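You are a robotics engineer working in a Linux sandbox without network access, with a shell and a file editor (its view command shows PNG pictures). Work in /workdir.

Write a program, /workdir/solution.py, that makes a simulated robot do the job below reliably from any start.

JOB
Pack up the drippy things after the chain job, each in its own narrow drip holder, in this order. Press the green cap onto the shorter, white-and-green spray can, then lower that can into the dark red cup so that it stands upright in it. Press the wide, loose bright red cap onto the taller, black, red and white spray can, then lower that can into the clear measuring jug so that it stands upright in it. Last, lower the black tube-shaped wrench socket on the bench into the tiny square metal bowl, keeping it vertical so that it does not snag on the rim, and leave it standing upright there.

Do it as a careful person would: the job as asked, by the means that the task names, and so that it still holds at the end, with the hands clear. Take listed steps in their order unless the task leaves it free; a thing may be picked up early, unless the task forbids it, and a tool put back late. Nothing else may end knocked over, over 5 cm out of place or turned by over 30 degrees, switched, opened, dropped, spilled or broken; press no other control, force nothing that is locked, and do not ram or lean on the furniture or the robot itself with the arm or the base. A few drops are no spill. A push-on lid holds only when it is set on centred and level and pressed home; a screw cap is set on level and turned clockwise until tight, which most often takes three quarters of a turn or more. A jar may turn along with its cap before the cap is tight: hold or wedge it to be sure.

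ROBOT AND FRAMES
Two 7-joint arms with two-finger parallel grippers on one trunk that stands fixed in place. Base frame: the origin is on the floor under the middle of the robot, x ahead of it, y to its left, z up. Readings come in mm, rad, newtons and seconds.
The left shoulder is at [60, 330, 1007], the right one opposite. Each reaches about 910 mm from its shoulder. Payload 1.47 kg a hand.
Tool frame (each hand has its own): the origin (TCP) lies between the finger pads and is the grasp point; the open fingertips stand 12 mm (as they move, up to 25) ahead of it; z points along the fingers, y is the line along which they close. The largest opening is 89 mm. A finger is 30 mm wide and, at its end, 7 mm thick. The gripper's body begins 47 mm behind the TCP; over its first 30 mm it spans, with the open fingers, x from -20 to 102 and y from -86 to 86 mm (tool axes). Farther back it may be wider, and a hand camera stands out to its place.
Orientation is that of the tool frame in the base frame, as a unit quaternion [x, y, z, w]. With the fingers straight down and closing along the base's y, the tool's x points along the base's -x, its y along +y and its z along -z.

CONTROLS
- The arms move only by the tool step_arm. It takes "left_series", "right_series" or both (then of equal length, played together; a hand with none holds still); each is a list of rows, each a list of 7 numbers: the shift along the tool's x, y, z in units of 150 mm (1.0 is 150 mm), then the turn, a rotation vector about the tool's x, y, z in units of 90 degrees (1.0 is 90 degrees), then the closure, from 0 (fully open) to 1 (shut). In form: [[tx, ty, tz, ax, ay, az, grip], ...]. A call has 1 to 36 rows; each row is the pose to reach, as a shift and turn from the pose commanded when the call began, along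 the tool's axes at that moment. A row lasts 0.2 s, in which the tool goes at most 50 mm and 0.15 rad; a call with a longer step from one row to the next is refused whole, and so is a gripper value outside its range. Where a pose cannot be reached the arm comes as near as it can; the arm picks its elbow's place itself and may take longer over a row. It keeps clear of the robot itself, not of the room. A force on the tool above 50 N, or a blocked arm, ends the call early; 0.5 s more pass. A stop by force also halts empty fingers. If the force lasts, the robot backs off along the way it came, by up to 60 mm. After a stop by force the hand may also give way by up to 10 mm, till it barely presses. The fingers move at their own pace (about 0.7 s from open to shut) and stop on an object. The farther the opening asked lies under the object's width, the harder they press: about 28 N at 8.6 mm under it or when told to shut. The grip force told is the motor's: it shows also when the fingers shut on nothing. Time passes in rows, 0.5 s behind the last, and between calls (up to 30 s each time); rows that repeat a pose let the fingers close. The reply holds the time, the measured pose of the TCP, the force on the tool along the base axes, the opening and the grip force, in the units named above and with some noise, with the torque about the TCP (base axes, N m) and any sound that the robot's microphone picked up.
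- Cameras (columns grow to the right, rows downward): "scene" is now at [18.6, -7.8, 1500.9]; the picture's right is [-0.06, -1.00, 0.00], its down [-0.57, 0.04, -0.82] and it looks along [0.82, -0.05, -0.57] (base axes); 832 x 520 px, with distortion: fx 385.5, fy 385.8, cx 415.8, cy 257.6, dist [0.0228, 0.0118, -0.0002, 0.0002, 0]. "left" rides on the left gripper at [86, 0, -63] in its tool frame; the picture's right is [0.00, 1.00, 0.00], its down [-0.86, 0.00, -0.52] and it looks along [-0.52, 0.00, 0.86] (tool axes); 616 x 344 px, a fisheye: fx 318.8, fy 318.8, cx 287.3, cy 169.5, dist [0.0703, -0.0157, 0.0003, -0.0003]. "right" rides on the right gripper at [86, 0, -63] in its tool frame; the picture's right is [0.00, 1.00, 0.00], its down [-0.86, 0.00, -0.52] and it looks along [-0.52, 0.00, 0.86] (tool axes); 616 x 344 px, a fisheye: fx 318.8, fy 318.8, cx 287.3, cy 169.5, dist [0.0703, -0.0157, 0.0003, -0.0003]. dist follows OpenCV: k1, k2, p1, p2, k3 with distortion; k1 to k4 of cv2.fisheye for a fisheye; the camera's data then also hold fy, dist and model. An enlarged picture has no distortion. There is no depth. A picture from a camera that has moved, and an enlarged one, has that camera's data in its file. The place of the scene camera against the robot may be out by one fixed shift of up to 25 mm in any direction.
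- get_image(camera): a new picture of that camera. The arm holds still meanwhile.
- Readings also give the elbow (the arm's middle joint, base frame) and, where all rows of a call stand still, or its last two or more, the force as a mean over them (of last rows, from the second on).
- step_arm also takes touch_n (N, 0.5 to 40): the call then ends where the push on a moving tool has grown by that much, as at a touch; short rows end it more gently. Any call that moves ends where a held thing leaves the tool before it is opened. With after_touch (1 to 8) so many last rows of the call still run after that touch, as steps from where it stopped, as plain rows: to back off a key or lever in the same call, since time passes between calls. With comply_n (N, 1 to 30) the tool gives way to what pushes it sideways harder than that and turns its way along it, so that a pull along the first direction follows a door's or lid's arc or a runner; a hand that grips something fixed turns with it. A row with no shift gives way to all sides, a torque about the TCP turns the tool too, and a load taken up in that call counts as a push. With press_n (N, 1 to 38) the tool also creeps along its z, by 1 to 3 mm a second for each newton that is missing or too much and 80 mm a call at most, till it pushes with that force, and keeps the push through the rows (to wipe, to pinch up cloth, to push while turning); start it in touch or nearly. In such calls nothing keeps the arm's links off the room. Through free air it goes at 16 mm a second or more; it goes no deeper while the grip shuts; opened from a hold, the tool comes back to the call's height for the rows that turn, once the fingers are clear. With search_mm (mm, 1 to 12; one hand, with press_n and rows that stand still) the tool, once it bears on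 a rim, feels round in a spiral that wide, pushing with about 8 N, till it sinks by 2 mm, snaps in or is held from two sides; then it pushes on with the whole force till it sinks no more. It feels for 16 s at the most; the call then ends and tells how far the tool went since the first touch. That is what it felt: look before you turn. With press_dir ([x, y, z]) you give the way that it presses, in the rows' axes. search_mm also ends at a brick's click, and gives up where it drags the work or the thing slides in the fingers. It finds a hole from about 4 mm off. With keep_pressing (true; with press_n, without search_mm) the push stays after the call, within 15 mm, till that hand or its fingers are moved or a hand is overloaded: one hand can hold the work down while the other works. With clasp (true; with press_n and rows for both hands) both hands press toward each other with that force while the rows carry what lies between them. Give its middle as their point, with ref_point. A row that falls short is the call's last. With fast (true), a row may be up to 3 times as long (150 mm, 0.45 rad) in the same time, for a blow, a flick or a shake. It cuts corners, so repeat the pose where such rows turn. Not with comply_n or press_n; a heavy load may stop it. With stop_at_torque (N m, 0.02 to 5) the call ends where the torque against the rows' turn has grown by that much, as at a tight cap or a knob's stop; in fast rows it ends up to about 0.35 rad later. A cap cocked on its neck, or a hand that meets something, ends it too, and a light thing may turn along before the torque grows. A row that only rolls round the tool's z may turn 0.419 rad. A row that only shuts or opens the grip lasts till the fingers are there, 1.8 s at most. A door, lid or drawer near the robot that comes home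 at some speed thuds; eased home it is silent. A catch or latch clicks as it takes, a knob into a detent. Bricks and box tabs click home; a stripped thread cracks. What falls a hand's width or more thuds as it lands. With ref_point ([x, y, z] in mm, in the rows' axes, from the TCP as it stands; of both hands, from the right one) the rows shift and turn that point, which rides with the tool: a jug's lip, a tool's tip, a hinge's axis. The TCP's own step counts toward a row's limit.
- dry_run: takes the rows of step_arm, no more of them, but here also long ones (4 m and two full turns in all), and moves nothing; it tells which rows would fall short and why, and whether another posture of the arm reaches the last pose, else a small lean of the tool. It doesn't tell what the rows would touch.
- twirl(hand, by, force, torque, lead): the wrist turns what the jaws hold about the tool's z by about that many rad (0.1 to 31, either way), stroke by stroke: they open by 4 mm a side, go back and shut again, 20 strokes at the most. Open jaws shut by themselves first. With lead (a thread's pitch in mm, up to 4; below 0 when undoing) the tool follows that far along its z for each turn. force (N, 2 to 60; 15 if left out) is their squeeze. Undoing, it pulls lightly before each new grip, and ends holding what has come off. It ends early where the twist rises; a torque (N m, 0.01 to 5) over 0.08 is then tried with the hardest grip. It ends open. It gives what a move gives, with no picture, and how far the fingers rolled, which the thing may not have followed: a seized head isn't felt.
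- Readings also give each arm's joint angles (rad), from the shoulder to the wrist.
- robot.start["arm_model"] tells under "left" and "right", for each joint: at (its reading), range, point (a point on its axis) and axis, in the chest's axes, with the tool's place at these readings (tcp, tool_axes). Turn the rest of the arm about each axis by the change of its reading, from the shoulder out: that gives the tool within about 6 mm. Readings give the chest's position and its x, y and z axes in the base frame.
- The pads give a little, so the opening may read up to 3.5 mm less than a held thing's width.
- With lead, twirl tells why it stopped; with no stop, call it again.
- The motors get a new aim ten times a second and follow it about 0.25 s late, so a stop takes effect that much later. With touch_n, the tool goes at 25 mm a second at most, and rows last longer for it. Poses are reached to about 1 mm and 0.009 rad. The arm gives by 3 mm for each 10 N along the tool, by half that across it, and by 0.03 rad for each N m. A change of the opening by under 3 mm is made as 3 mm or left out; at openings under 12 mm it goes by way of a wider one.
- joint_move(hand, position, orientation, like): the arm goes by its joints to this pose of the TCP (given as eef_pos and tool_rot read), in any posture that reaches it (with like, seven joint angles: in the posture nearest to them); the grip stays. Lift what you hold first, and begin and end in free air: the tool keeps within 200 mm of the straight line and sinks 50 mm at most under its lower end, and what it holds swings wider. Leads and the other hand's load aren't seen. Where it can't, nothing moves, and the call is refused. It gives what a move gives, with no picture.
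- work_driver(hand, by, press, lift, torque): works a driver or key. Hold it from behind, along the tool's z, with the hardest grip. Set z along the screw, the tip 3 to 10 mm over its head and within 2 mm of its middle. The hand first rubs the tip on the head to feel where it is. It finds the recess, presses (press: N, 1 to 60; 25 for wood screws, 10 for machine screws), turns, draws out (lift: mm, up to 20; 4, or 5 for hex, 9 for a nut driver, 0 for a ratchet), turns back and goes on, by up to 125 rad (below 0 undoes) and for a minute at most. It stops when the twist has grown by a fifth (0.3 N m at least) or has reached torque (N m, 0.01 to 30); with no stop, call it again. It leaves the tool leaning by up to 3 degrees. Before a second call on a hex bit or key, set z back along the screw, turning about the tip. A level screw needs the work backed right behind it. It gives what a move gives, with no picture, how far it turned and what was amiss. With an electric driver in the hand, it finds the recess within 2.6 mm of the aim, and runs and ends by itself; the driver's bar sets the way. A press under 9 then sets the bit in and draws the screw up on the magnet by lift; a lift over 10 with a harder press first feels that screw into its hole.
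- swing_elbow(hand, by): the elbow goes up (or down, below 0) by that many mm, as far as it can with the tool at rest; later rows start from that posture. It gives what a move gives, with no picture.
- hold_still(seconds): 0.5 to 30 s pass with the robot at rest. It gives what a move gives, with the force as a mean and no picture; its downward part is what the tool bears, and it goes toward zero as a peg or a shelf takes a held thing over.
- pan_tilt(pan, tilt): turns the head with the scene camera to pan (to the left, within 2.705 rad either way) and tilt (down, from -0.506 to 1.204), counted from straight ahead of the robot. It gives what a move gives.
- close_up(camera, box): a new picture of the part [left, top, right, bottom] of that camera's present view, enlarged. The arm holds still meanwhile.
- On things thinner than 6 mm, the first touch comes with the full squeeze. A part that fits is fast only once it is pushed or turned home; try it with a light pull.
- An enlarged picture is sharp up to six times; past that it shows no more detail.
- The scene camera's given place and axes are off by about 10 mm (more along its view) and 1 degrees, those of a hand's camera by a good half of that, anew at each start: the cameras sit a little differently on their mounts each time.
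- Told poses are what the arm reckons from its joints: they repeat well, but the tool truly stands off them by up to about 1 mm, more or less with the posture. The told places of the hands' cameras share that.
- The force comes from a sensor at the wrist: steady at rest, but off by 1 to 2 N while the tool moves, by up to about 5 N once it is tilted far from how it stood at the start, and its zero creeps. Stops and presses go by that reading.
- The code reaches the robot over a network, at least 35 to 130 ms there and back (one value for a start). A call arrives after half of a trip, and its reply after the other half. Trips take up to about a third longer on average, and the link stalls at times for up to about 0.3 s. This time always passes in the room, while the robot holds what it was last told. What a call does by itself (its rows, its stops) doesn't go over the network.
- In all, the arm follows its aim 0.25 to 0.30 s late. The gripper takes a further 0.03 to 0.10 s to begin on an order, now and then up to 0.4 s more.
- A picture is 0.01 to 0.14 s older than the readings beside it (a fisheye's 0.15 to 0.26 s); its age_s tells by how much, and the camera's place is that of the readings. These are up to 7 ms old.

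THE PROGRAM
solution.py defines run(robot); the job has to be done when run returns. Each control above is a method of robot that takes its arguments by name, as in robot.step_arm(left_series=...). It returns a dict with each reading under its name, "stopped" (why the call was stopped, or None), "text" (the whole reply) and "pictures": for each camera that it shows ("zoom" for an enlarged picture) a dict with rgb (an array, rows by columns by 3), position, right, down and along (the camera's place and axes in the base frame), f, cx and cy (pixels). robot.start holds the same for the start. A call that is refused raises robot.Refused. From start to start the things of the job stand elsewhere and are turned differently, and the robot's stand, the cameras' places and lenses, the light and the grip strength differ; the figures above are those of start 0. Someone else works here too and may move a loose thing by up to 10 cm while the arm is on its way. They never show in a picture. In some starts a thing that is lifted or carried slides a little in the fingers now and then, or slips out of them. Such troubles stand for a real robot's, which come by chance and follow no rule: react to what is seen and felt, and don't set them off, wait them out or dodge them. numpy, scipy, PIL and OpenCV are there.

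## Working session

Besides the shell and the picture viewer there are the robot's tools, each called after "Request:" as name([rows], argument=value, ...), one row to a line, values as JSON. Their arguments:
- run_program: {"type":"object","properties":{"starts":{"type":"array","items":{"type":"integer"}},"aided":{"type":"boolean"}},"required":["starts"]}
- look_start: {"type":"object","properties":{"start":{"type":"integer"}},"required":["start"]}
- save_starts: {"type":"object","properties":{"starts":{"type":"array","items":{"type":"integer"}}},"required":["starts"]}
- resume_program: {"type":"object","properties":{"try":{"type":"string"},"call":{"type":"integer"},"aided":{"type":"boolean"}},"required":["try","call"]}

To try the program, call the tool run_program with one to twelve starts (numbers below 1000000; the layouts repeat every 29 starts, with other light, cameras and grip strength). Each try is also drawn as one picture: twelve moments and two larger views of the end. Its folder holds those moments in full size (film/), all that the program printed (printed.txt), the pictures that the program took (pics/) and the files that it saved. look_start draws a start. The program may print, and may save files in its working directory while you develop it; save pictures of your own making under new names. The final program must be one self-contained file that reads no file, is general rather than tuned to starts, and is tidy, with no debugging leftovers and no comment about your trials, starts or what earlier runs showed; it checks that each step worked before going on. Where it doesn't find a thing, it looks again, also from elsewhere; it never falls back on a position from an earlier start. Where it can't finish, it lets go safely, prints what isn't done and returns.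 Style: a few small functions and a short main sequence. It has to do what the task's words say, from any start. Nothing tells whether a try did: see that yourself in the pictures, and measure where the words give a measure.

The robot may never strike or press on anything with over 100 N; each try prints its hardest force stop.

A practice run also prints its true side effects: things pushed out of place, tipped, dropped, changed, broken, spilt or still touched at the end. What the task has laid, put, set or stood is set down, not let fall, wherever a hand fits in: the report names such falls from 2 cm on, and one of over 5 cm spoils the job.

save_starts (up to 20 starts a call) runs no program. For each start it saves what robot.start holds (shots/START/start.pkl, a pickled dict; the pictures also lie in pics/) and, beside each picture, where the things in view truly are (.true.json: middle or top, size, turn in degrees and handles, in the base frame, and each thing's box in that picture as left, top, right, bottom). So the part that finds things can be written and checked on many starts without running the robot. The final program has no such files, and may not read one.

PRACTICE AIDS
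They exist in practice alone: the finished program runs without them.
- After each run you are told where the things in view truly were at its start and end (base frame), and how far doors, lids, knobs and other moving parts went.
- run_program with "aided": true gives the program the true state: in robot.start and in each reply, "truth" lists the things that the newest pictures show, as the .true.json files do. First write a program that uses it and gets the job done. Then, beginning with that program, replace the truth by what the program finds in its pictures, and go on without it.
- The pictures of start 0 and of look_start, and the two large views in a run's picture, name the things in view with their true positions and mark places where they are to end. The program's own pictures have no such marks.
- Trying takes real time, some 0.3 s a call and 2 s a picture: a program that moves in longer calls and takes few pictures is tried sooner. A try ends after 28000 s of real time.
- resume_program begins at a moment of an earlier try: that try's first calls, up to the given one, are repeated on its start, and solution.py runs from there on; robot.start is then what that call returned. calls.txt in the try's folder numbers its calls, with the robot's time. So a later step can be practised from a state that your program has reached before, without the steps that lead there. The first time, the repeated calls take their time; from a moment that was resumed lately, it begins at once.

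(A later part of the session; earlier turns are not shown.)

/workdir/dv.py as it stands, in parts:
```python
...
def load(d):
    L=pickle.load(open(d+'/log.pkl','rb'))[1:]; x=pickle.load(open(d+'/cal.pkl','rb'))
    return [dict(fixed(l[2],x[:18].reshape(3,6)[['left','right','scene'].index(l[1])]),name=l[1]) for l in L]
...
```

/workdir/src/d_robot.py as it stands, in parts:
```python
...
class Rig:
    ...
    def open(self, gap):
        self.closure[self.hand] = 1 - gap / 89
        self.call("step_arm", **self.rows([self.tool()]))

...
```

```bash
cd /workdir && cat src/f_plan.py
```

```text
# ---------------------------------------------------------------- planning

HOME_JOINTS = [-0.6, -0.55, 0, 2.05, 0.25, 1.15, -0.55]
LEANS = (15, 23, 30, 38, 45, 53, 60, 68)
REACH = 630                        # from the shoulder to the wrist, a little short of stretched
MARGIN = 15                        # kept from everything while travelling
CLUTTER = 30                       # height of the flat things that lie about


def home_pose(hand):
    return tool_pose((400, 560 * SIDES[hand], 1200), 0, 31)


def in_reach(hand, tool):
    return 230 < np.linalg.norm(wrist(tool, shoulder(hand)) - shoulder(hand)) < REACH


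def body_balls(hand, tool, gap):
    joint = wrist(tool, shoulder(hand))
    return np.vstack([hand_balls(tool, gap), link_balls(joint, (joint + shoulder(hand) + 150 * UP) / 2)])


def obstacles(rig, *but):
    return np.vstack([posts(thing) for thing in rig.things.values() if thing.pose is not None and thing not in but])


def gaps_to(balls, cylinders):
    """For each ball and upright cylinder: the gap beside it, and that over its top."""
    beside = np.linalg.norm(balls[:, None, :2] - cylinders[:, :2], axis=2) - cylinders[:, 2]
    return beside - balls[:, 3:], balls[:, 2:3] - balls[:, 3:] - cylinders[:, 3]


def rating(hand, tool, gap, cylinders, lift):
    """How good a pose is to work at, coming from `lift` above; below zero where it will not do."""
    balls = body_balls(hand, tool, gap)
    if not (in_reach(hand, tool) and in_reach(hand, raised(tool, lift))) or min(balls[:, 2] - balls[:, 3]) < BENCH:
        return -np.inf
    room = np.maximum(*gaps_to(balls, cylinders)).min()
    outward = (tool[:3, 3] - shoulder(hand))[:2]
    twist = distance(tool, tool_pose(tool[:3, 3], np.degrees(np.arctan2(*outward[::-1])), 28))[1]
    return min(room, 25) + 15 - 8 * twist if room > 3 else -np.inf


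def route(hand, start, goal, gap, cylinders, load=None):
    """A low way from start to goal, or to just over it, that passes round or over the things.
    `load` holds the carried thing's points in the tool frame."""
    shift, turn = distance(start, goal)
    shares = np.linspace(0, 1, int(max(shift / 25, turn / 0.15)) + 2)
    sideways = np.cross(UP, (goal - start)[:3, 3]) / (shift + 1)
    ways = []
    for bow in (0, -70, 70, -140, 140) if shift > 120 else (0,):
        poses = [pose(bow * np.sin(np.pi * share) * sideways) @ blend(start, goal, share) for share in shares]
        clear = np.array([tool[2, 3] + lift_needed(hand, tool, gap, cylinders, load) for tool in poses])
        heights = ndimage.maximum_filter1d(clear, 3)
        heights = np.minimum(np.maximum.accumulate(heights), np.maximum.accumulate(heights[::-1])[::-1])
        way = [raised(tool, z - tool[2, 3]) for tool, z in zip([*poses, goal], [*heights, clear[-1]])]
        if all(in_reach(hand, tool) for tool in way[2:]):
            ways.append((heights.max() + 0.4 * abs(bow), way))
    return min(ways, key=lambda way: way[0])[1] if ways else None


def lift_needed(hand, tool, gap, cylinders, load):
    balls = body_balls(hand, tool, gap)
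    if load is not None:
        balls = np.vstack([balls, np.c_[apply(tool, load), np.zeros(len(load))]])
    beside, over = gaps_to(balls, cylinders)
    lowest = min(over[beside < MARGIN].min(initial=np.inf), min(balls[:, 2] - balls[:, 3]) - BENCH - CLUTTER)
    return max(0, MARGIN - lowest)


def load_points(thing, in_hand):
    return mesh(replace(thing, pose=in_hand))[0][::3, ::3].reshape(-1, 3)


def arm_follows(rig, hand, poses):
    picks = np.unique(np.linspace(0, len(poses) - 1, 36).astype(int))
    return "fall short" not in rig.call("dry_run", **rig.rows([poses[i] for i in picks], hand))["text"]


def holding_pose(thing, point, yaw, lean):
    """The tool's pose for taking a thing with the pads reaching down to `point`."""
    spare = finger_length(2 * thing.radius) - 20
    height = 20 * np.cos(np.radians(lean)) + 15 * np.sin(np.radians(abs(lean)))
    return tool_pose(point + height * UP, yaw, lean) @ pose((0, 0, -spare))


def holds(thing):
    """Groups of tool poses that take a thing as it rests. Over a lying one the hand leans away from its middle."""
    x, y, z = thing.pose[:3, 2]
    if abs(z) > 0.7:
        point = thing.middle + (thing.grip - thing.height / 2) * UP
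        return [[holding_pose(thing, point, yaw, lean) for yaw in range(0, 360, 10)] for lean in LEANS]
    heading, below = np.degrees(np.arctan2(y, x)), min(thing.radius - 4, 24) * UP
    length = max(height for height, radius, _ in thing.profile if radius > thing.radius - 2.5)
    spots = np.linspace(min(22, 0.28 * length), length - min(22, 0.28 * length), 5)
    grips = [(spot, 0) for spot in spots]
    grips += [grip for lean in LEANS[:5] for grip in ((spots[0], lean), (spots[-1], -lean))]
    return [[holding_pose(thing, apply(thing.pose, spot * UP) - below, heading + turn, sign * lean)
             for turn, sign in ((0, 1), (180, -1))] for spot, lean in grips]


def seating_pose(in_hand, seat):
    """The tool's pose that brings the held thing to `seat`, with the fingers pointing along the seat's x."""
    grasp = np.linalg.inv(in_hand)
    return seat @ pose(rotvec=-np.arctan2(grasp[1, 2], grasp[0, 2]) * UP) @ grasp


def seats_on(target, floor):
    return [headed(target.foot + floor * UP, yaw) for yaw in range(-130, 131, 10)]


def free_seats(rig, thing, near):
    """Poses on the bare bench, those closest to `near` first: a list of standing ones and one of lying ones."""
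    places = sorted(level_grid(0, 50)[2:7].reshape(-1, 3), key=lambda place: apart(place, near))
    cylinders, spine = obstacles(rig, thing), np.outer(np.linspace(0, thing.height, 5), UP)

    def is_free(seat):
        balls = np.c_[apply(seat, spine), np.full(len(spine), thing.radius + MARGIN)]
        room = ndimage.map_coordinates(rig.room, (balls[:, :2] - AREA[::2]).T / 5, order=0)
        return all(room > balls[:, 3]) and gaps_to(balls, cylinders)[0].min() > MARGIN

    standing = [headed(place, yaw) for place in places for yaw in range(-120, 121, 20)]
    crosswise = [headed(place, yaw) @ lying(thing) for place in places for yaw in (-120, -90, -60, 60, 90, 120)]
    return [list(filter(is_free, seats)) for seats in (standing, crosswise)]


def best_of(options, count):
    return sorted([option for option in options if option[0] > -np.inf], key=lambda option: -option[0])[:count]


def rated_seats(rig, hand, thing, in_hand, seats, target):
    """The best (rating, seat) for putting a thing down, in or on the target if there is one."""
    cylinders, options = obstacles(rig, thing, target), []
    for rank, seat in enumerate(seats):
        lift = MARGIN + (target.top[2] - seat[2, 3] if target else CLUTTER)
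        options.append((rating(hand, seating_pose(in_hand, seat), open_gap(thing), cylinders, lift) - rank / 50, seat))
    return best_of(options, 20)


def grasp_options(rig, thing, seats, target):
    """Hands and poses with which a thing may be both taken and put, the best first."""
    cylinders, options = obstacles(rig, thing), []
    for hand, group in itertools.product(SIDES, holds(thing)):
        for rated, take in best_of([(rating(hand, take, open_gap(thing), cylinders, 70), take) for take in group], 3):
            in_hand = np.linalg.inv(take) @ thing.pose
            options += [(rated + more, hand, take, in_hand, seating_pose(in_hand, seat))
                        for more, seat in rated_seats(rig, hand, thing, in_hand, seats, target)[:3]]
    return best_of(options, 60)


def plan_grasp(rig, thing, seats, target=None):
    """The hand and its pose for taking a thing so that it can then be put on one of the seats, if there is a way."""
    for _, hand, take, in_hand, put in grasp_options(rig, thing, seats, target):
        there = route(hand, rig.tool(hand), take, open_gap(thing), obstacles(rig))
        onward = route(hand, take, put, 2 * thing.radius, obstacles(rig, thing), load_points(thing, in_hand))
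        if there and onward and arm_follows(rig, hand, [*there, take, *onward, put]):
            return hand, take
    return None


def plan_seat(rig, seats, target=None):
    """The seat on which the held thing can best be put, if there is a way."""
    for _, seat in rated_seats(rig, rig.hand, rig.held, rig.in_hand, seats, target):
        put = seating_pose(rig.in_hand, seat)
        way = way_to(rig, put)
        if way and arm_follows(rig, rig.hand, [*way, put]):
            return seat
    return None


def plan_press(rig, cap):
    """The pose in which the shut fingertips touch the middle of a cap."""
    tools = [tool_pose(cap.top, yaw, lean) @ pose((13, 0, -24.5)) for yaw in range(-90, 91, 15) for lean in LEANS]
    options = [(rating(rig.hand, raised(tool, 8), 0, obstacles(rig), 30) - 20 * tool[2, 2], tool) for tool in tools]
    for _, tool in best_of(options, 10):
        way = way_to(rig, tool)
        if way and arm_follows(rig, rig.hand, [*way, tool]):
            return tool
    raise Trouble(f"no way to press on the {cap.name}")


def way_to(rig, goal):
    load = load_points(rig.held, rig.in_hand) if rig.held else None
    return route(rig.hand, rig.tool(), goal, rig.gap(), obstacles(rig, rig.held), load)
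```

```bash
cd /workdir && cat src/g_skills.py; cat dev.py; cat pre.py
```

```text
# ---------------------------------------------------------------- handling

def travel(rig, *goals):
    """Go to the first goal that can be reached, or as low over it as keeps clear of everything."""
    for goal in goals:
        way = way_to(rig, goal)
        if way:
            rig.glide(*way)
            return rig.align(way[-1], within=3)
    raise Trouble("no free way")


def park(rig):
    """Go home; where no straight way leads there, rise and go by the joints."""
    try:
        if distance(rig.tool(), home_pose(rig.hand))[0] > 20:
            travel(rig, home_pose(rig.hand))
    except Trouble:
        rig.move(raised(rig.tool(), BENCH + 350 - rig.tool()[2, 3]))
        swing_home(rig, rig.hand)


def swing_home(rig, hand):
    home = home_pose(hand)
    rig.call("joint_move", hand=hand, position=list(home[:3, 3]), like=HOME_JOINTS,
             orientation=list(Rotation.from_matrix(home[:3, :3]).as_quat()))


def look_over(rig, tool, thing, above_middle=0):
    """Draw back from a pose till the hand's camera has the thing by that angle over its middle, and look.
    Where the arm cannot, it goes aside instead."""
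    offset = apply(tool, (86, 0, -63)) - (thing.top if thing.upright else thing.middle)
    heading = np.cross(UP, tool[:3, 1])
    slant = np.arctan2(tool[:3, 2] @ heading, -tool[2, 2]) + np.radians(above_middle - 31)
    back = np.clip(offset @ heading + offset[2] * np.tan(slant), 0, 200) * heading
    travel(rig, *[pose(aside * tool[:3, 1] - share * back) @ tool
                  for share, aside in ((1, 0), (0.7, 0), (0.4, 70), (0.4, -70), (0, 80), (0, -80), (0, 0))])
    look(rig, thing)


def grasp(rig, thing, take):
    """Close the fingers on a thing, with the planned pose corrected by two looks."""
    planned = thing.middle
    rig.open(open_gap(thing))
    look_over(rig, raised(take, 80), thing)
    travel(rig, pose(thing.middle - planned) @ take)
    look(rig, thing)
    take = pose(thing.middle - planned) @ take
    rig.align(raised(take, rig.tool()[2, 3] - take[2, 3]), within=2)
    if rig.move(take, step=10, touch_n=4):
        raise Trouble(f"the hand met something beside the {thing.name}")
    rig.align(take)
    rig.open(0)
    if abs(rig.gap() - 2 * thing.radius) > 4:
        rig.open(open_gap(thing))
        raise Trouble(f"the {thing.name} is not between the fingers")
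    rig.held, rig.in_hand, rig.taken_from = thing, np.linalg.inv(rig.tool()) @ thing.pose, replace(thing)


def pick(rig, thing, hand, take):
    """Take a thing, lift it, and make sure that it has come along and is held deep enough."""
    rig.hand = hand
    grasp(rig, thing, take)
    take, empty, deep = rig.tool(), rig.force(), np.linalg.inv(rig.in_hand)
    rig.in_hand[1, 3] -= (rig.in_hand @ np.r_[deep[2, 3] * UP, 1])[1]
    rig.glide(raised(take, CLUTTER + MARGIN), step=20)
    look(rig, thing)
    weightless = thing.parts and (empty - rig.force())[2] < 1.2
    if weightless or distance(deep, np.linalg.inv(rig.in_hand))[0] > 0.4 * (thing.height - thing.grip):
        rig.move(take, step=5, touch_n=4)
        let_go(rig, rig.taken_from.pose)
        if weightless and distance(rig.tool(), take)[0] < 10:
            uncap(rig, thing)
        raise Trouble(f"the {thing.name} has not come along")


def uncap(rig, thing):
    """The hand has lifted the cap without its can, and has put it back."""
    can, cap = thing.parts
    can.pose, cap.pose = thing.pose, thing.pose @ pose((thing.height - cap.height) * UP)
    rig.things.update({can.name: can, cap.name: cap})
    rig.snapped = False


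def lower(rig, seat, slack=8):
    """Go straight down till the held thing touches its seat; tell its pose there."""
    start, put = rig.tool(), seating_pose(rig.in_hand, seat)
    rig.snapped = False
    touched = rig.move(raised(put, slack), step=10, touch_n=4) or rig.move(raised(put, -slack - 4), step=2.5, touch_n=3)
    if not touched or rig.tool()[2, 3] - put[2, 3] > slack + 1:
        rig.glide(start, step=15)
        raise Trouble(f"the {rig.held.name} has not come down on its seat")
    return put @ rig.in_hand


def let_go(rig, resting):
    """Open the fingers; the thing stays below them, as high and turned as in the resting pose."""
    thing, rig.held = rig.held, None
    thing.pose = pose((thing.pose - resting)[:3, 3] * (1, 1, 0)) @ resting
    rig.open(open_gap(thing))


def set_down(rig, near):
    """Put the held thing on a free place, upright if the arm can do that."""
    for seats in free_seats(rig, rig.held, near):
        seat = plan_seat(rig, seats)
        if seat is not None:
            travel(rig, seating_pose(rig.in_hand, seat))
            look(rig, rig.held)
            rig.align(raised(seating_pose(rig.in_hand, seat), CLUTTER), within=2)
            return let_go(rig, lower(rig, seat, CLUTTER))
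    raise Trouble(f"no free place for the {rig.held.name}")


def relocate(rig, thing, near):
    """Stand a fallen or awkwardly placed thing on a free place, or else lay it so that the next try can."""
    for seats in free_seats(rig, thing, near):
        plan = plan_grasp(rig, thing, seats)
        if plan:
            pick(rig, thing, *plan)
            return set_down(rig, near)
    raise Trouble(f"no way to take the {thing.name}")


def bring(rig, thing, target, floor):
    """Carry a thing upright over the target and lower it till its foot rests `floor` over the target's."""
    if rig.held is not thing:
        plan = plan_grasp(rig, thing, seats_on(target, floor), target)
        if not plan:
            relocate(rig, thing, target.foot)
            raise Trouble(f"the {thing.name} had to be moved first")
        pick(rig, thing, *plan)
    seat, planned, depth = plan_seat(rig, seats_on(target, floor), target), target.foot.copy(), target.height - floor
    if seat is None:
        set_down(rig, target.foot)
        raise Trouble(f"the {thing.name} has to be taken anew")

    def put(height):
        return seating_pose(rig.in_hand, pose(target.foot - planned + height * UP) @ seat)

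    look_over(rig, put(depth + MARGIN), target, 14)
    travel(rig, put(0))
    look(rig, target)
    rig.align(put(depth + 8))
    return lower(rig, pose(target.foot - planned) @ seat)


def push(rig, force, free):
    """Push down with a force, giving way sideways; `free` is the force read in free air."""
    sideways = 0.6 * (rig.force() - free) * (1, 1, 0)
    return rig.call("step_arm", **rig.rows([pose(sideways) @ rig.tool()] * 5), press_n=force,
                    press_dir=list(-rig.tool()[2, :3]))["stopped"]


def push_till_snap(rig, forces):
    free = rig.force() * (1, 1, 0)
    for force in forces:
        if rig.snapped or push(rig, force, free):
            break
    push(rig, 1.5, free)


def press_with_fingertips(rig, cap):
    look_over(rig, raised(rig.tool(), 80), cap)
    rig.open(0)
    touch = plan_press(rig, cap)
    travel(rig, touch)
    rig.align(raised(touch, 8))
    if not rig.move(raised(touch, -6), step=3, touch_n=3):
        raise Trouble(f"the {cap.name} is not on its can")
    push_till_snap(rig, range(8, 39, 5))


def put_on_cap(rig, cap, can, seam):
    """Seat the cap with what force the grip can bear; if that does not snap it on, press on its top."""
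    if not stands_on(rig, cap, can, seam):
        seated = bring(rig, cap, can, seam)
        push_till_snap(rig, range(4, 21, 4))
        let_go(rig, seated)
        can.pose[:2, 3] = cap.foot[:2]
    if not rig.snapped:
        press_with_fingertips(rig, cap)
    if not rig.snapped:
        raise Trouble(f"the {cap.name} has not snapped on")
    rig.things[can.name] = capped(can, rig.things.pop(cap.name), seam)


def stand_in(rig, thing, holder, floor):
    let_go(rig, bring(rig, thing, holder, floor))
    look_over(rig, raised(rig.tool(), 80), thing)


# ---------------------------------------------------------------- the job

STEPS = [(put_on_cap, "green cap", "short can", 130), (stand_in, "short can", "cup", 4),
         (put_on_cap, "red cap", "tall can", 147.5), (stand_in, "tall can", "jug", 3),
         (stand_in, "socket", "bowl", 3)]
ROUNDS = 20


def stands_on(rig, thing, target, floor):
    if thing is rig.held or thing.missing or target.missing:
        return False
    return (apart(thing.foot, target.foot) < target.radius - thing.radius + 5 and thing.upright
            and abs(thing.foot[2] - target.foot[2] - floor) < 8)


def open_steps(rig):
    """The steps that do not hold yet, that of the held thing first. A cap that is on is part of its can."""
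    steps = [(skill, rig.things[name], rig.things[target], floor)
             for skill, name, target, floor in STEPS if name in rig.things]
    return sorted([step for step in steps if step[0] is put_on_cap or not stands_on(rig, *step[1:])],
                  key=lambda step: step[1] is not rig.held)


def get_ready(rig):
    for hand in SIDES:
        swing_home(rig, hand)
    rig.call("pan_tilt", pan=0, tilt=0.8)
    rig.overview = rig.picture("scene")


def any_missing(rig):
    return any(thing.missing for thing in rig.things.values())


def take_stock(rig):
    """See where everything is now; search with the hands' cameras too for what is missing."""
    if not rig.overview:
        get_ready(rig)
    if not rig.held or not rig.taken_from.upright:
        clear_hands(rig)
    if rig.held or not any_missing(rig):
        views = bench_pictures(rig)
        for thing in rig.things.values():
            if thing is not rig.held:
                find(rig, thing, views, within=130)
    if any_missing(rig):
        clear_hands(rig)
        survey(rig)


def clear_hands(rig):
    if rig.held:
        set_down(rig, rig.held.foot)
    park(rig)


def do_step(rig, skill, thing, target, floor):
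    for needed in (target, thing):
        if needed.missing:
            raise Trouble(f"the {needed.name} is not found")
        if needed is not rig.held and not needed.upright:
            clear_hands(rig)
            return relocate(rig, needed, target.foot)
    skill(rig, thing, target, floor)


def run(robot):
    rig = Rig(robot)
    for _ in range(ROUNDS):
        try:
            take_stock(rig)
            if not open_steps(rig):
                break
            do_step(rig, *open_steps(rig)[0])
        except Trouble as trouble:
            print(trouble)
    try:
        clear_hands(rig)
    except Trouble as trouble:
        print(trouble)
    for _, thing, target, _ in open_steps(rig):
        print(f"not done: {thing.name} to {target.name}")


# ======== development logging
import pickle as _pk, time as _tm, traceback as _tb
_LOG = []
_N = [0]
def _f(a): return np.round(np.asarray(a, float), 1).tolist()
def _note(*a): _LOG.append(f"[{_N[0]}] " + " ".join(str(x) for x in a))
class _Spy:
    def __init__(s, r): s._r, s.start, s.Refused, s.rec, s.truth = r, r.start, r.Refused, [], {}
    def __getattr__(s, name):
        def f(**k):
            o = getattr(s._r, name)(**k); _N[0] += 1
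            s.rec.append((name, k, {a: ({c: {x: y for x, y in p.items() if x != 'rgb'} for c, p in b.items()} if a == 'pictures' else b) for a, b in o.items()}))
            for t in o.get('truth', []):
                key = t['name'] + (str(int(t['size'][2])) if t['name'] == 'lid' else '')
                if key[:3] in ('cha', 'spr', 'lid', 'dar', 'mea', 'ext', 'flo'): s.truth[key] = t
            if name == 'dry_run':
                if 'fall short' in o['text']: _note('dry', o['text'][:30], o['text'].split('(')[-1][:90])
            elif o.get('stopped') or o.get('heard') or 'press_n' in k or 'short' in o['text']:
                h = _RIG[0].hand
                _note(name, 't', o['clock'], h, o[h + '_eef_pos'], 'F', o[h + '_ft_force'], 'gap', o[h + '_finger_gap'], k.get('press_n', ''), str(o.get('stopped') or '').split(':', 1)[-1][:60], o.get('heard', ''), [l[:120] for l in o['text'].split('\n') if 'short' in l])
            return o
        return f
_RIG = [None]
_TN = {'short can': 'chain lube can', 'tall can': 'spray can', 'cup': 'dark red parts cup', 'jug': 'measuring jug', 'socket': 'extra-large impact socket', 'bowl': 'float bowl', 'green cap': 'lid46', 'red cap': 'lid51'}
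def _err(th):
    t = _RIG[0].robot.truth.get(_TN[th.name])
    if not t or th.pose is None: return ''
    c = np.array(t['centre']); y = np.radians(t['yaw'])
    if t['tilt'] > 45: return f"err {_f(apply(th.pose, t['size'][2] / 2 * UP) - c)} truetilt {t['tilt']} axis {_f(th.pose[:3, 2])}"
    if th.name == 'jug': c = c - 14.5 * np.array([np.cos(y), np.sin(y), 0])
    return f"err {_f(apply(th.pose, t['size'][2] / 2 * UP) - c)} truetilt {t['tilt']}" + (f" yawerr {(np.degrees(rotvec(th.pose)[2] - y) + 180) % 360 - 180:.0f}" if th.name == 'jug' else '')
def _tilt(th): return round(float(np.degrees(np.arccos(np.clip(th.pose[2, 2], -1, 1)))), 1)
_SC = []
def _wrap(name, after):
    g = globals()[name]
    def w(*a, **k):
        if name != 'fit': _SC.clear()
        r = g(*a, **k); after(r, *a, **k); return r
    globals()[name] = w
def _sc():
    v = [None if s is None else round(s, 2) for s in _SC]
    return v[:1] + sorted([x for x in v[1:] if x], reverse=True)[:3]
_wrap('fit', lambda r, *a, **k: _SC.append(r[0]))
_wrap('find', lambda r, rig, th, *a, **k: _note('find', th.name, 'MISSING' if th.missing else '', None if th.pose is None else (_f(th.foot), _tilt(th)), _sc(), _err(th)))
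_wrap('measure_hold', lambda r, rig, v: _note('hold', rig.held.name, _sc(), 'grip', _f(np.linalg.inv(rig.in_hand)[:3, 3]), 'tilt', _tilt(rig.held), _err(rig.held)))
def _ly(t): return 'lean', _f(np.degrees(np.arctan2(t[:3, 2] @ np.cross(UP, t[:3, 1]), -t[2, 2]))), 'yaw', _f(np.degrees(np.arctan2(t[0, 1], -t[1, 1])))
_wrap('plan_grasp', lambda r, rig, th, *a: _note('plan', th.name, _f(r[1][:3, 3]), r[0], *_ly(r[1])) if r else _note('NOPLAN', th.name, len(a[0])))
_wrap('plan_seat', lambda r, rig, seats, *a: _note('seat', rig.held.name, _f(r[:3, 3]), 'up', _f(r[2, 2]), *_ly(seating_pose(rig.in_hand, r))) if r is not None else _note('NOSEAT', len(seats)))
_init, _run = Rig.__init__, run
def _i(s, r): _RIG[0] = s; _init(s, r)
Rig.__init__ = _i
def _t(s, m=''): Exception.__init__(s, m); _note('TROUBLE', m)
Trouble.__init__ = _t
def run(robot):
    spy, t = _Spy(robot), _tm.process_time()
    try: _run(spy)
    except Exception: _note(_tb.format_exc()); raise
    finally:
        _note('cpu', round(_tm.process_time() - t))
        open('log.txt', 'w').write('\n'.join(_LOG) + '\n')
        _pk.dump(({k: v for k, v in robot.start.items() if k != 'pictures'}, spy.rec), open('rec.pkl', 'wb'))

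_mk = make_things
def make_things():
    T = _mk()
    for can, cap, seam in (("short can", "green cap", 130), ("tall can", "red cap", 147.5))[:CAPPED]:
        T[can] = capped(T[can], T.pop(cap), seam); T[can].pose = pose((300, 0, BENCH))
    return T
```

```bash
cd /workdir && cat runs/018_start8/log.txt | cut -c1-220 | head -120; cat show.py tr.py sm.py
```

```text
[33] find red cap  ([590.1, -369.7, 820.0], 0.0) [0.26, -0.03] err [0.1, 0.3, -0.5] truetilt 0
[33] find cup  ([721.5, 41.8, 820.0], 0.0) [0.2] err [-0.5, 0.8, -0.5] truetilt 0
[33] find tall can  ([681.7, -265.4, 820.0], 0.0) [0.19, -0.01, -0.01, -0.02] err [-0.3, 0.6, 0.5] truetilt 0
[33] find short can  ([689.7, 217.4, 852.5], 89.8) [-0.05, 0.24, 0.24, 0.24] err [-0.2, 0.4, -0.2] truetilt 90 axis [1.0, -0.1, 0.0]
[33] find socket  ([586.7, 258.8, 820.0], 0.0) [0.33, 0.33, 0.31, 0.02] err [-0.3, 0.8, 0.0] truetilt 0
[33] find bowl  ([582.0, 66.6, 820.0], 0.0) [0.16, 0.2, 0.2, -0.01] err [-0.0, 0.6, 0.0] truetilt 0
[33] find jug  ([549.2, -160.6, 820.0], 0.0) [0.09, 0.14, 0.13, 0.11] err [-0.1, -0.3, 0.5] truetilt 0 yawerr -0
[33] NOPLAN short can 767
[34] plan short can [711.0, 214.2, 854.2] left lean 30.0 yaw -8.5
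[39] find short can  ([689.2, 217.4, 852.7], 89.8) [0.24] err [-0.7, 0.2, 0.0] truetilt 90 axis [1.0, -0.1, 0.0]
[43] find short can  ([689.1, 217.4, 852.8], 89.8) [0.23] err [-0.9, 0.1, 0.1] truetilt 90 axis [1.0, -0.2, 0.0]
[49] hold short can [0.26, 0.26, 0.26, 0.25] grip [-1.9, -0.1, 22.2] tilt 90.0 err [-1.0, 0.6, 0.4] truetilt 90 axis [1.0, -0.2, -0.0]
[49] NOSEAT 767
[50] seat short can [556.1, 524.0, 852.7] up 0.0 lean 30.1 yaw 60.1
[54] hold short can [0.17, 0.17, 0.17, 0.17] grip [-2.0, -0.1, 21.6] tilt 89.8 err [-0.0, -0.7, 0.1] truetilt 90 axis [0.5, 0.9, 0.0]
[57] step_arm t 263.3 left [566.9, 543.1, 855.1] F [0.1, -0.1, -2.3] gap 65.6   the force on the tool changed by as much as was asked; the   []
[62] find red cap  ([590.2, -369.6, 820.0], 0.0) [0.38] err [0.2, 0.4, -0.5] truetilt 0
[62] find cup  ([721.4, 41.8, 820.0], 0.0) [0.2] err [-0.6, 0.8, -0.5] truetilt 0
[62] find tall can  ([681.4, -265.2, 820.0], 0.0) [0.17] err [-0.6, 0.8, 0.5] truetilt 0
[62] find short can  ([556.2, 524.0, 853.3], 89.9) [0.27] err [-2.1, 0.0, 0.5] truetilt 90 axis [0.5, 0.9, 0.0]
[62] find socket  ([586.7, 258.8, 820.0], 0.0) [0.44] err [-0.3, 0.8, 0.0] truetilt 0
[62] find bowl  ([581.8, 66.9, 820.0], 0.0) [0.18] err [-0.2, 0.9, 0.0] truetilt 0
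[62] find jug  ([549.5, -159.5, 820.0], 0.0) [0.16] err [0.2, 0.8, 0.5] truetilt 0 yawerr 0
[63] plan short can [632.4, 655.1, 850.6] left lean 0.0 yaw 59.8
[68] find short can  ([557.0, 524.3, 853.0], 89.9) [0.18] err [-1.2, 0.3, 0.1] truetilt 90 axis [0.5, 0.9, 0.0]
[72] find short can  ([557.3, 524.5, 852.5], 89.8) [0.18] err [-0.8, 0.4, -0.2] truetilt 90 axis [0.5, 0.9, 0.0]
[75] step_arm t 291.2 left [635.3, 658.0, 906.2] F [-2.2, -0.3, 7.0] gap 28.8   the held thing left the tool; the commanded pose is now the  []
[76] TROUBLE the short can has left the fingers
[107] find red cap  ([590.1, -369.6, 820.0], 0.0) [0.25] err [0.1, 0.4, -0.5] truetilt 0
[107] find cup  ([721.6, 41.8, 820.0], 0.0) [0.21] err [-0.4, 0.8, -0.5] truetilt 0
[107] find tall can  ([681.6, -265.3, 820.0], 0.0) [0.17] err [-0.4, 0.7, 0.5] truetilt 0
[107] find short can  ([577.5, 524.4, 852.2], 89.7) [-0.04, 0.27, 0.27, 0.27] err [-1.1, 1.0, -0.3] truetilt 90 axis [0.5, 0.9, 0.0]
[107] find socket  ([586.7, 258.8, 820.0], 0.0) [0.31] err [-0.3, 0.8, 0.0] truetilt 0
[107] find bowl  ([581.9, 66.8, 820.0], 0.0) [0.2] err [-0.1, 0.8, 0.0] truetilt 0
[107] find jug  ([549.6, -159.0, 820.0], 0.0) [0.15] err [0.3, 1.4, 0.5] truetilt 0 yawerr 0
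[108] plan short can [655.0, 654.7, 850.0] left lean -0.0 yaw 59.3
[113] find short can  ([577.6, 524.3, 852.0], 89.7) [0.19] err [-1.0, 0.9, -0.5] truetilt 90 axis [0.5, 0.9, 0.0]
[117] find short can  ([577.6, 524.1, 851.6], 89.5) [0.21] err [-1.1, 0.8, -0.7] truetilt 90 axis [0.5, 0.9, 0.0]
[120] step_arm t 380.5 left [657.1, 654.1, 897.8] F [0.8, -0.5, 0.8] gap 46.8   the held thing left the tool; the commanded pose is now the  []
[121] TROUBLE the short can has left the fingers
[122] step_arm t 383.3 left [655.5, 653.0, 1004.4] F [0.3, 0.1, -0.3] gap 80.8    ['left hand out of reach, approached as far as the arm can: row 4 (row 4: the arm is stretched; short by 22.0 mm and 0.0 r']
[152] find red cap  ([590.3, -369.6, 820.0], 0.0) [0.25] err [0.3, 0.4, -0.5] truetilt 0
[152] find cup  ([721.4, 41.9, 820.0], 0.0) [0.2] err [-0.6, 0.9, -0.5] truetilt 0
[152] find tall can  ([681.7, -265.3, 820.0], 0.0) [0.16] err [-0.3, 0.7, 0.5] truetilt 0
[152] find short can  ([579.0, 521.4, 853.1], 89.9) [-0.01, 0.24, 0.24, 0.24] err [-0.9, 0.2, 0.2] truetilt 90 axis [0.5, 0.9, 0.0]
[152] find socket  ([586.7, 258.8, 820.0], 0.0) [0.27] err [-0.3, 0.8, 0.0] truetilt 0
[152] find bowl  ([581.9, 66.7, 820.0], 0.0) [0.2] err [-0.1, 0.7, 0.0] truetilt 0
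[152] find jug  ([549.8, -158.9, 820.0], 0.0) [0.14] err [0.5, 1.5, 0.5] truetilt 0 yawerr 0
[153] plan short can [655.9, 652.0, 850.2] left lean -0.0 yaw 59.5
[158] find short can  ([578.9, 521.2, 853.5], 90.1) [0.23] err [-0.8, -0.1, 0.4] truetilt 90 axis [0.5, 0.9, -0.0]
[162] find short can  ([578.7, 521.3, 853.1], 90.1) [0.19] err [-0.7, -0.2, -0.0] truetilt 90 axis [0.5, 0.9, -0.0]
[168] hold short can [0.13, 0.13, 0.13, 0.13] grip [2.4, -0.0, 152.0] tilt 90.1 err [-0.6, 0.4, -0.1] truetilt 90 axis [0.5, 0.9, -0.0]
[169] seat short can [700.0, 150.0, 820.0] up 1.0 lean 90.3 yaw -20.0
[173] hold short can [0.19, 0.19, 0.18, 0.18] grip [2.9, -0.0, 151.8] tilt 0.4 err [-0.6, 0.1, 0.4] truetilt 1
[176] step_arm t 486.0 left [703.0, 148.9, 972.1] F [-1.1, -0.7, -2.0] gap 65.6   the force on the tool changed by as much as was asked; the   []
[181] find red cap  ([590.3, -369.6, 820.0], 0.0) [0.37] err [0.3, 0.4, -0.5] truetilt 0
[181] find cup  ([721.4, 41.9, 820.0], 0.0) [0.2] err [-0.6, 0.9, -0.5] truetilt 0
[181] find tall can  ([681.4, -265.1, 820.0], 0.0) [0.17] err [-0.6, 0.9, 0.5] truetilt 0
[181] find short can  ([700.1, 149.6, 820.0], 0.0) [0.26] err [-0.9, 0.6, 0.0] truetilt 0
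[181] find socket  ([586.7, 258.8, 820.0], 0.0) [0.44] err [-0.3, 0.8, 0.0] truetilt 0
[181] find bowl  ([581.7, 66.9, 820.0], 0.0) [0.17] err [-0.3, 0.9, 0.0] truetilt 0
[181] find jug  ([549.8, -158.6, 820.0], 0.0) [0.16] err [0.6, 1.7, 0.5] truetilt 0 yawerr 0
[182] dry left hand would fall short: ro 1 is at the shoulder); short by 6.0 mm and 0.0 rad; another posture of the arm reaches the
[183] dry left hand would fall short: ro 1 is at the shoulder); short by 9.0 mm and 0.0 rad; another posture of the arm reaches the
[184] dry left hand would fall short: ro 1 is at the shoulder); short by 6.0 mm and 0.0 rad; another posture of the arm reaches the
[185] dry left hand would fall short: ro 1 is at the shoulder); short by 20.0 mm and 0.017 rad; another posture of the arm reaches 
[186] dry left hand would fall short: ro 1 is at the shoulder); short by 9.0 mm and 0.0 rad; another posture of the arm reaches the
[187] dry left hand would fall short: ro 1 is at the shoulder); short by 21.0 mm and 0.017 rad; another posture of the arm reaches 
[188] dry left hand would fall short: ro 1 is at the shoulder); short by 20.0 mm and 0.017 rad; another posture of the arm reaches 
[189] dry left hand would fall short: ro 1 is at the shoulder); short by 21.0 mm and 0.017 rad; another posture of the arm reaches 
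[190] dry left hand would fall short: ro 1 is at the shoulder); short by 9.0 mm and 0.017 rad; another posture of the arm reaches t
[191] dry left hand would fall short: ro 1 is at the shoulder); short by 6.0 mm and 0.0 rad; another posture of the arm reaches the
[192] dry left hand would fall short: ro 1 is at the shoulder); short by 9.0 mm and 0.0 rad; another posture of the arm reaches the
[193] dry left hand would fall short: ro 1 is at the shoulder); short by 9.0 mm and 0.017 rad; another posture of the arm reaches t
[194] dry left hand would fall short: ro 1 is at the shoulder); short by 20.0 mm and 0.017 rad; another posture of the arm reaches 
[195] plan short can [699.7, 149.2, 970.8] right lean 38.0 yaw 40.0
[200] find short can  ([700.2, 149.5, 820.0], 0.0) [0.19] err [-0.8, 0.5, 0.0] truetilt 0
[204] find short can  ([700.2, 149.4, 820.0], 0.0) [0.21] err [-0.8, 0.4, 0.0] truetilt 0
[210] hold short can [0.19, 0.19, 0.18, 0.18] grip [-0.4, -1.0, 151.8] tilt 0.0 err [0.0, 0.3, -0.4] truetilt 0
[211] seat short can [721.4, 41.9, 824.0] up 1.0 lean 38.0 yaw 30.2
[215] hold short can [0.16, 0.16, 0.15, 0.14] grip [-0.5, -1.2, 152.0] tilt 0.3 err [1.0, 0.3, -0.7] truetilt 0
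[215] find cup  ([721.6, 42.1, 820.0], 0.0) [0.14] err [-0.4, 1.1, -0.5] truetilt 0
[219] hold short can [0.17, 0.17, 0.16, 0.15] grip [-0.5, -1.3, 152.1] tilt 0.1 err [0.8, 0.2, -1.5] truetilt 0
[219] find cup  ([721.4, 41.9, 820.0], 0.0) [0.15] err [-0.6, 0.9, -0.5] truetilt 0
[222] step_arm t 532.4 right [720.6, 41.4, 974.9] F [0.2, 0.4, -2.5] gap 66.0   the force on the tool changed by as much as was asked; the   []
[227] find short can  ([721.3, 42.1, 824.0], 0.0) [0.21] err [0.3, 1.1, 0.0] truetilt 0
[231] find red cap  ([590.4, -369.6, 820.0], 0.0) [0.37] err [0.4, 0.4, -0.5] truetilt 0
[231] find cup  ([721.4, 41.8, 820.0], 0.0) [0.19] err [-0.6, 0.8, -0.5] truetilt 0
[231] find tall can  ([681.3, -265.1, 820.0], 0.0) [0.17] err [-0.7, 0.9, 0.5] truetilt 0
[231] find short can  ([720.6, 41.9, 824.0], 0.0) [0.26] err [-0.4, 0.9, 0.0] truetilt 0
[231] find socket  ([586.7, 258.8, 820.0], 0.0) [0.44] err [-0.3, 0.8, 0.0] truetilt 0
[231] find bowl  ([581.6, 67.1, 820.0], 0.0) [0.18] err [-0.4, 1.1, 0.0] truetilt 0
[231] find jug  ([549.8, -158.6, 820.0], 0.0) [0.17] err [0.6, 1.8, 0.5] truetilt 0 yawerr 0
[232] plan red cap [589.9, -369.6, 850.2] right lean 30.0 yaw -0.0
[237] find red cap  ([590.2, -369.7, 820.0], 0.0) [0.34] err [0.2, 0.3, -0.5] truetilt 0
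[241] find red cap  ([590.0, -369.7, 820.0], 0.0) [0.28] err [0.0, 0.3, -0.5] truetilt 0
[247] hold red cap [0.21, 0.21, 0.21, 0.16] grip [-0.1, -0.2, 31.1] tilt 0.1 err [-0.2, 0.5, -0.5] truetilt 0
[248] seat red cap [681.3, -265.1, 967.5] up 1.0 lean 30.0 yaw 10.3
[252] hold red cap [0.17, 0.17, 0.12, 0.11] grip [-0.4, -0.3, 31.2] tilt 0.1 err [0.5, -0.0, -0.2] truetilt 0
[252] find tall can  ([681.7, -265.4, 820.0], 0.0) [0.21] err [-0.3, 0.6, 0.5] truetilt 0
[256] hold red cap [0.19, 0.19, 0.19, 0.18] grip [-0.5, -0.4, 31.2] tilt 0.3 err [0.7, -0.1, 0.1] truetilt 0
[256] find tall can  ([681.7, -265.4, 820.0], 0.0) [0.17] err [-0.3, 0.6, 0.5] truetilt 0
[259] step_arm t 574.1 right [681.6, -265.8, 999.6] F [0.1, 0.3, -0.1] gap 66.0   the force on the tool changed by as much as was asked; the   []
[260] step_arm t 575.8 right [681.3, -266.0, 999.4] F [0.7, 0.6, 3.5] gap 66.0 4   []
[261] step_arm t 577.4 right [681.8, -266.2, 999.3] F [-2.1, 0.9, 7.8] gap 66.0 8   []
[262] step_arm t 579.0 right [681.5, -266.0, 999.1] F [0.2, 0.5, 12.3] gap 66.0 12   []
[263] step_arm t 580.6 right [681.4, -265.8, 998.1] F [-2.6, 0.5, 16.0] gap 66.0 16  snap []
[264] step_arm t 582.3 right [679.0, -265.2, 998.4] F [2.7, 0.2, 1.8] gap 66.0 1.5   []
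[269] find cup  ([721.3, 41.7, 820.0], 0.0) [0.2] err [-0.7, 0.7, -0.5] truetilt 0
[269] find tall can  ([679.9, -264.7, 820.0], 0.0) [0.29] err [-0.1, 0.3, 0.5] truetilt 0
[269] find short can  ([720.3, 41.9, 824.0], 0.0) [0.27] err [-0.7, 0.9, 0.0] truetilt 0
[269] find socket  ([586.7, 258.8, 820.0], 0.0) [0.44] err [-0.3, 0.8, 0.0] truetilt 0
[269] find bowl  ([581.6, 67.1, 820.0], 0.0) [0.18] err [-0.4, 1.1, 0.0] truetilt 0
[269] find jug  ([549.8, -158.5, 820.0], 0.0) [0.17] err [0.6, 1.8, 0.5] truetilt 0 yawerr 0
[270] plan tall can [679.4, -264.8, 993.7] right lean 30.0 yaw 10.0
[275] find tall can  ([680.0, -264.8, 820.0], 0.0) [0.26] err [-0.0, 0.2, 0.5] truetilt 0
[279] find tall can  ([680.0, -264.9, 820.0], 0.0) [0.24] err [0.0, 0.1, 0.5] truetilt 0
[285] hold tall can [0.18, 0.18, 0.18, 0.18] grip [-1.1, -0.1, 173.6] tilt 0.2 err [0.6, -0.2, -0.1] truetilt 0
[286] seat tall can [549.8, -158.5, 823.0] up 1.0 lean 30.2 yaw 20.0
[290] hold tall can [0.18, 0.18, 0.18, 0.17] grip [-1.3, -0.1, 173.8] tilt 0.2 err [-0.0, -0.1, -0.2] truetilt 0
import sys, pickle, numpy as np
d, a, b = sys.argv[1], int(sys.argv[2]), int(sys.argv[3])
st, rec = pickle.load(open(f'runs/{d}/rec.pkl','rb'))
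for i,(n,k,o) in enumerate(rec,1):
    if a<=i<=b:
        h = 'right' if any('right' in str(x) for x in list(k)+[k.get('hand',''),k.get('camera','')]) else 'left' if any('left' in str(x) for x in list(k)+[k.get('hand',''),k.get('camera','')]) else h if 'h' in dir() else 'left'
        s = k.get(h+'_series')
        print(i, n, o.get('clock'), h[0], len(s) if s else '', o.get(h+'_eef_pos'), 'F', o.get(h+'_ft_force'), 'M', o.get(h+'_moment'), 'gap', o.get(h+'_finger_gap'), o.get(h+'_grasp_force'), o.get('heard',''), (o.get('stopped') or '')[-40:])
import sys, pickle, numpy as np
d, a, b = sys.argv[1], int(sys.argv[2]), int(sys.argv[3]); keys=sys.argv[4:]
st, rec = pickle.load(open(f'runs/{d}/rec.pkl','rb'))
for i,(n,k,o) in enumerate(rec,1):
    if a<=i<=b and 'truth' in o:
        print(i, n, list(o.get('pictures',{})), o.get('left_eef_pos'), o.get('right_eef_pos'), [(t['name'][:5], t['centre'], t['tilt']) for t in o['truth'] if any(t['name'].startswith(x) for x in keys)])
# short summary of aided runs: troubles, big errors, snap forces, final state
import sys,glob,re,pickle,numpy as np
for d in sorted(glob.glob(f'/workdir/runs/{sys.argv[1]}*'),key=lambda d:int(d.split('start')[1])):
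    L=open(d+'/log.txt').read().split('\n'); print('==',d.split('/')[-1],L[-2], 'snaps',[re.search(r'gap (\S+) (\S*)',l).groups() for l in L if ' snap [' in l],'plans',[' '.join(l.split()[-5:]).replace('lean ','').replace('yaw ','').replace('.0','') for l in L if ' plan ' in l])
    for l in L:
        m=re.search(r'err \[(.*?)\]',l); e=np.array(eval(m.group(1))) if m else np.zeros(3)
        y=re.search(r'yawerr (\S+)',l)
        if 'NOPLAN' in l or 'NOSEAT' in l or 'HARNESS' in l or 'TROUBLE' in l or 'MISSING' in l or ' dry ' in l or 'Error' in l or np.hypot(*e[:2])>3 or abs(e[2])>5 or (y and abs(float(y.group(1)))>10) or "short by" in l: print('   ',l[:190])
```

```bash
cd /workdir && python3 show.py 018_start8 70 77; python3 show.py 018_start8 116 122; python3 show.py 018_start8 161 168
```

```text
70 hold_still 283.9 l  [632.7, 654.7, 917.2] F [-0.1, -0.2, -0.3] M [0.03, -0.01, 0.0] gap 80.8 0.0  
71 get_image None l  None F None M None gap None None  
72 close_up None l  None F None M None gap None None  
73 step_arm 287.5 l 7 [634.3, 655.9, 850.0] F [0.0, -0.1, 0.0] M [0.02, 0.0, 0.0] gap 80.8 0.1  
74 step_arm 289.3 l 1 [634.3, 655.9, 850.3] F [0.0, -0.2, -0.2] M [0.02, 0.01, 0.0] gap 64.8 27.7  
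75 step_arm 291.2 l 3 [635.3, 658.0, 906.2] F [-2.2, -0.3, 7.0] M [0.03, 0.18, -0.06] gap 28.8 8.0  e commanded pose is now the measured one
76 step_arm 294.3 l 1 [635.8, 657.8, 910.8] F [0.0, -0.1, -0.2] M [0.01, 0.0, 0.0] gap 80.8 0.0  
77 step_arm 299.2 l 21 [400.9, 560.8, 1189.4] F [-0.2, -0.5, -0.1] M [0.07, -0.04, 0.03] gap 80.8 0.1  
116 get_image None l  None F None M None gap None None  
117 close_up None l  None F None M None gap None None  
118 step_arm 376.5 l 7 [655.4, 655.0, 849.1] F [-0.1, 0.0, 0.0] M [0.0, -0.02, 0.0] gap 80.8 0.0  
119 step_arm 378.3 l 1 [655.3, 655.0, 849.3] F [-0.2, 0.0, 0.1] M [0.0, -0.02, 0.0] gap 65.6 27.4  
120 step_arm 380.5 l 3 [657.1, 654.1, 897.8] F [0.8, -0.5, 0.8] M [-0.06, -0.08, 0.02] gap 46.8 25.2  e commanded pose is now the measured one
121 step_arm 381.7 l 1 [656.2, 654.6, 897.0] F [0.0, -0.1, 0.0] M [0.02, 0.0, 0.0] gap 80.8 0.1  
122 step_arm 383.3 l 22 [655.5, 653.0, 1004.4] F [0.3, 0.1, -0.3] M [-0.01, 0.04, 0.0] gap 80.8 0.1  
161 get_image None l  None F None M None gap None None  
162 close_up None l  None F None M None gap None None  
163 step_arm 467.4 l 7 [656.1, 651.7, 849.9] F [-0.2, -0.2, 0.2] M [0.02, -0.03, -0.01] gap 80.8 0.2  
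164 step_arm 468.9 l 1 [656.2, 651.8, 850.4] F [0.1, 0.2, 0.1] M [0.04, -0.04, 0.01] gap 65.6 28.0  
165 step_arm 470.2 l 3 [656.9, 652.3, 895.8] F [-0.2, -0.2, -3.0] M [0.23, -0.16, 0.0] gap 65.6 28.1  
166 hold_still 471.3 l  [656.9, 652.3, 895.4] F [-0.1, -0.1, -3.1] M [0.22, -0.15, 0.0] gap 65.6 27.5  
167 get_image None l  None F None M None gap None None  
168 close_up None l  None F None M None gap None None  
```

```bash
cd /workdir && cat > jh.py <<'EOF'
import sys,pickle,glob,numpy as np
for d in sorted(glob.glob(f'runs/{sys.argv[1]}*')):
    st,rec=pickle.load(open(d+'/rec.pkl','rb')); last={}
    print(d)
    for i,(n,k,o) in enumerate(rec,1):
        for h,s in (('left',1),('right',-1)):
            p=o.get(h+'_eef_pos')
            if p and np.linalg.norm(np.array(p)-(400,560*s,1200))<25 and (h+'_series' in k or k.get('hand')==h) and n!='dry_run':
                j=np.round(o[h+'_joint angles'],1).tolist()
                if j!=last.get(h): print('  ',i,h,j,o[h+'_elbow']); last[h]=j
EOF
python3 jh.py 018; ls runs | tail -30
```

```text
runs/018_start8
   1 left [-0.5, -0.5, -0.2, 2.0, 0.3, 1.2, -0.7] [-29.9, 287.0, 1287.1]
   2 right [-0.5, -0.5, -0.2, 2.0, 0.3, 1.2, -0.7] [-30.1, -287.9, 1288.0]
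   20 left [-0.8, -0.5, -0.0, 2.0, 0.4, 1.2, -0.8] [-8.8, 265.9, 1289.8]
   33 right [-0.8, -0.5, -0.0, 2.0, 0.4, 1.2, -0.8] [-10.2, -263.9, 1289.0]
   59 left [-0.1, -0.6, -0.5, 2.0, 0.0, 1.2, -0.5] [-66.9, 344.2, 1275.9]
   77 left [-0.2, -0.6, -0.4, 2.1, 0.1, 1.2, -0.6] [-58.9, 325.9, 1280.0]
   78 left [-0.2, -0.6, -0.4, 2.0, 0.1, 1.2, -0.6] [-58.9, 325.9, 1280.0]
   94 left [-0.6, -0.5, -0.2, 2.0, 0.3, 1.2, -0.8] [-26.0, 284.0, 1288.1]
   107 right [-1.2, -0.5, 0.3, 2.0, 0.6, 1.4, -1.0] [41.1, -225.9, 1285.0]
   123 left [1.4, 0.7, -2.6, 2.0, 0.8, 1.5, -1.2] [110.1, 192.1, 1266.1]
   139 left [1.4, 0.7, -2.6, 2.0, 0.8, 1.6, -1.2] [114.9, 191.9, 1265.0]
   154 left [1.4, 0.7, -2.6, 2.0, 0.9, 1.6, -1.2] [115.1, 191.1, 1265.0]
   178 left [1.4, -0.8, -1.0, 1.4, 2.3, -1.6, -3.1] [62.9, 526.1, 1230.9]
   266 right [-1.2, -0.5, 0.3, 2.0, 0.6, 1.3, -1.0] [36.9, -229.1, 1286.1]
   303 right [-1.0, -0.5, 0.1, 2.0, 0.5, 1.3, -0.9] [12.0, -244.9, 1288.1]
   308 left [1.4, -0.8, -1.0, 1.4, 2.3, -1.6, -3.0] [64.0, 527.0, 1230.2]
   340 left [1.4, -0.9, -0.9, 1.4, 2.2, -1.6, -3.0] [76.9, 537.1, 1219.9]
009_start2
009_start3
009_start4
009_start5
009_start6
010_start6
011_start3
011_start4
011_start5
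011_start6
011_start7
011_start8
012_start8
013_start8
014_start8
015_start10
015_start11
015_start12
015_start13
015_start14
015_start15
015_start16
015_start17
015_start18
015_start19
015_start20
015_start9
016_start10
017_start8
018_start8
```

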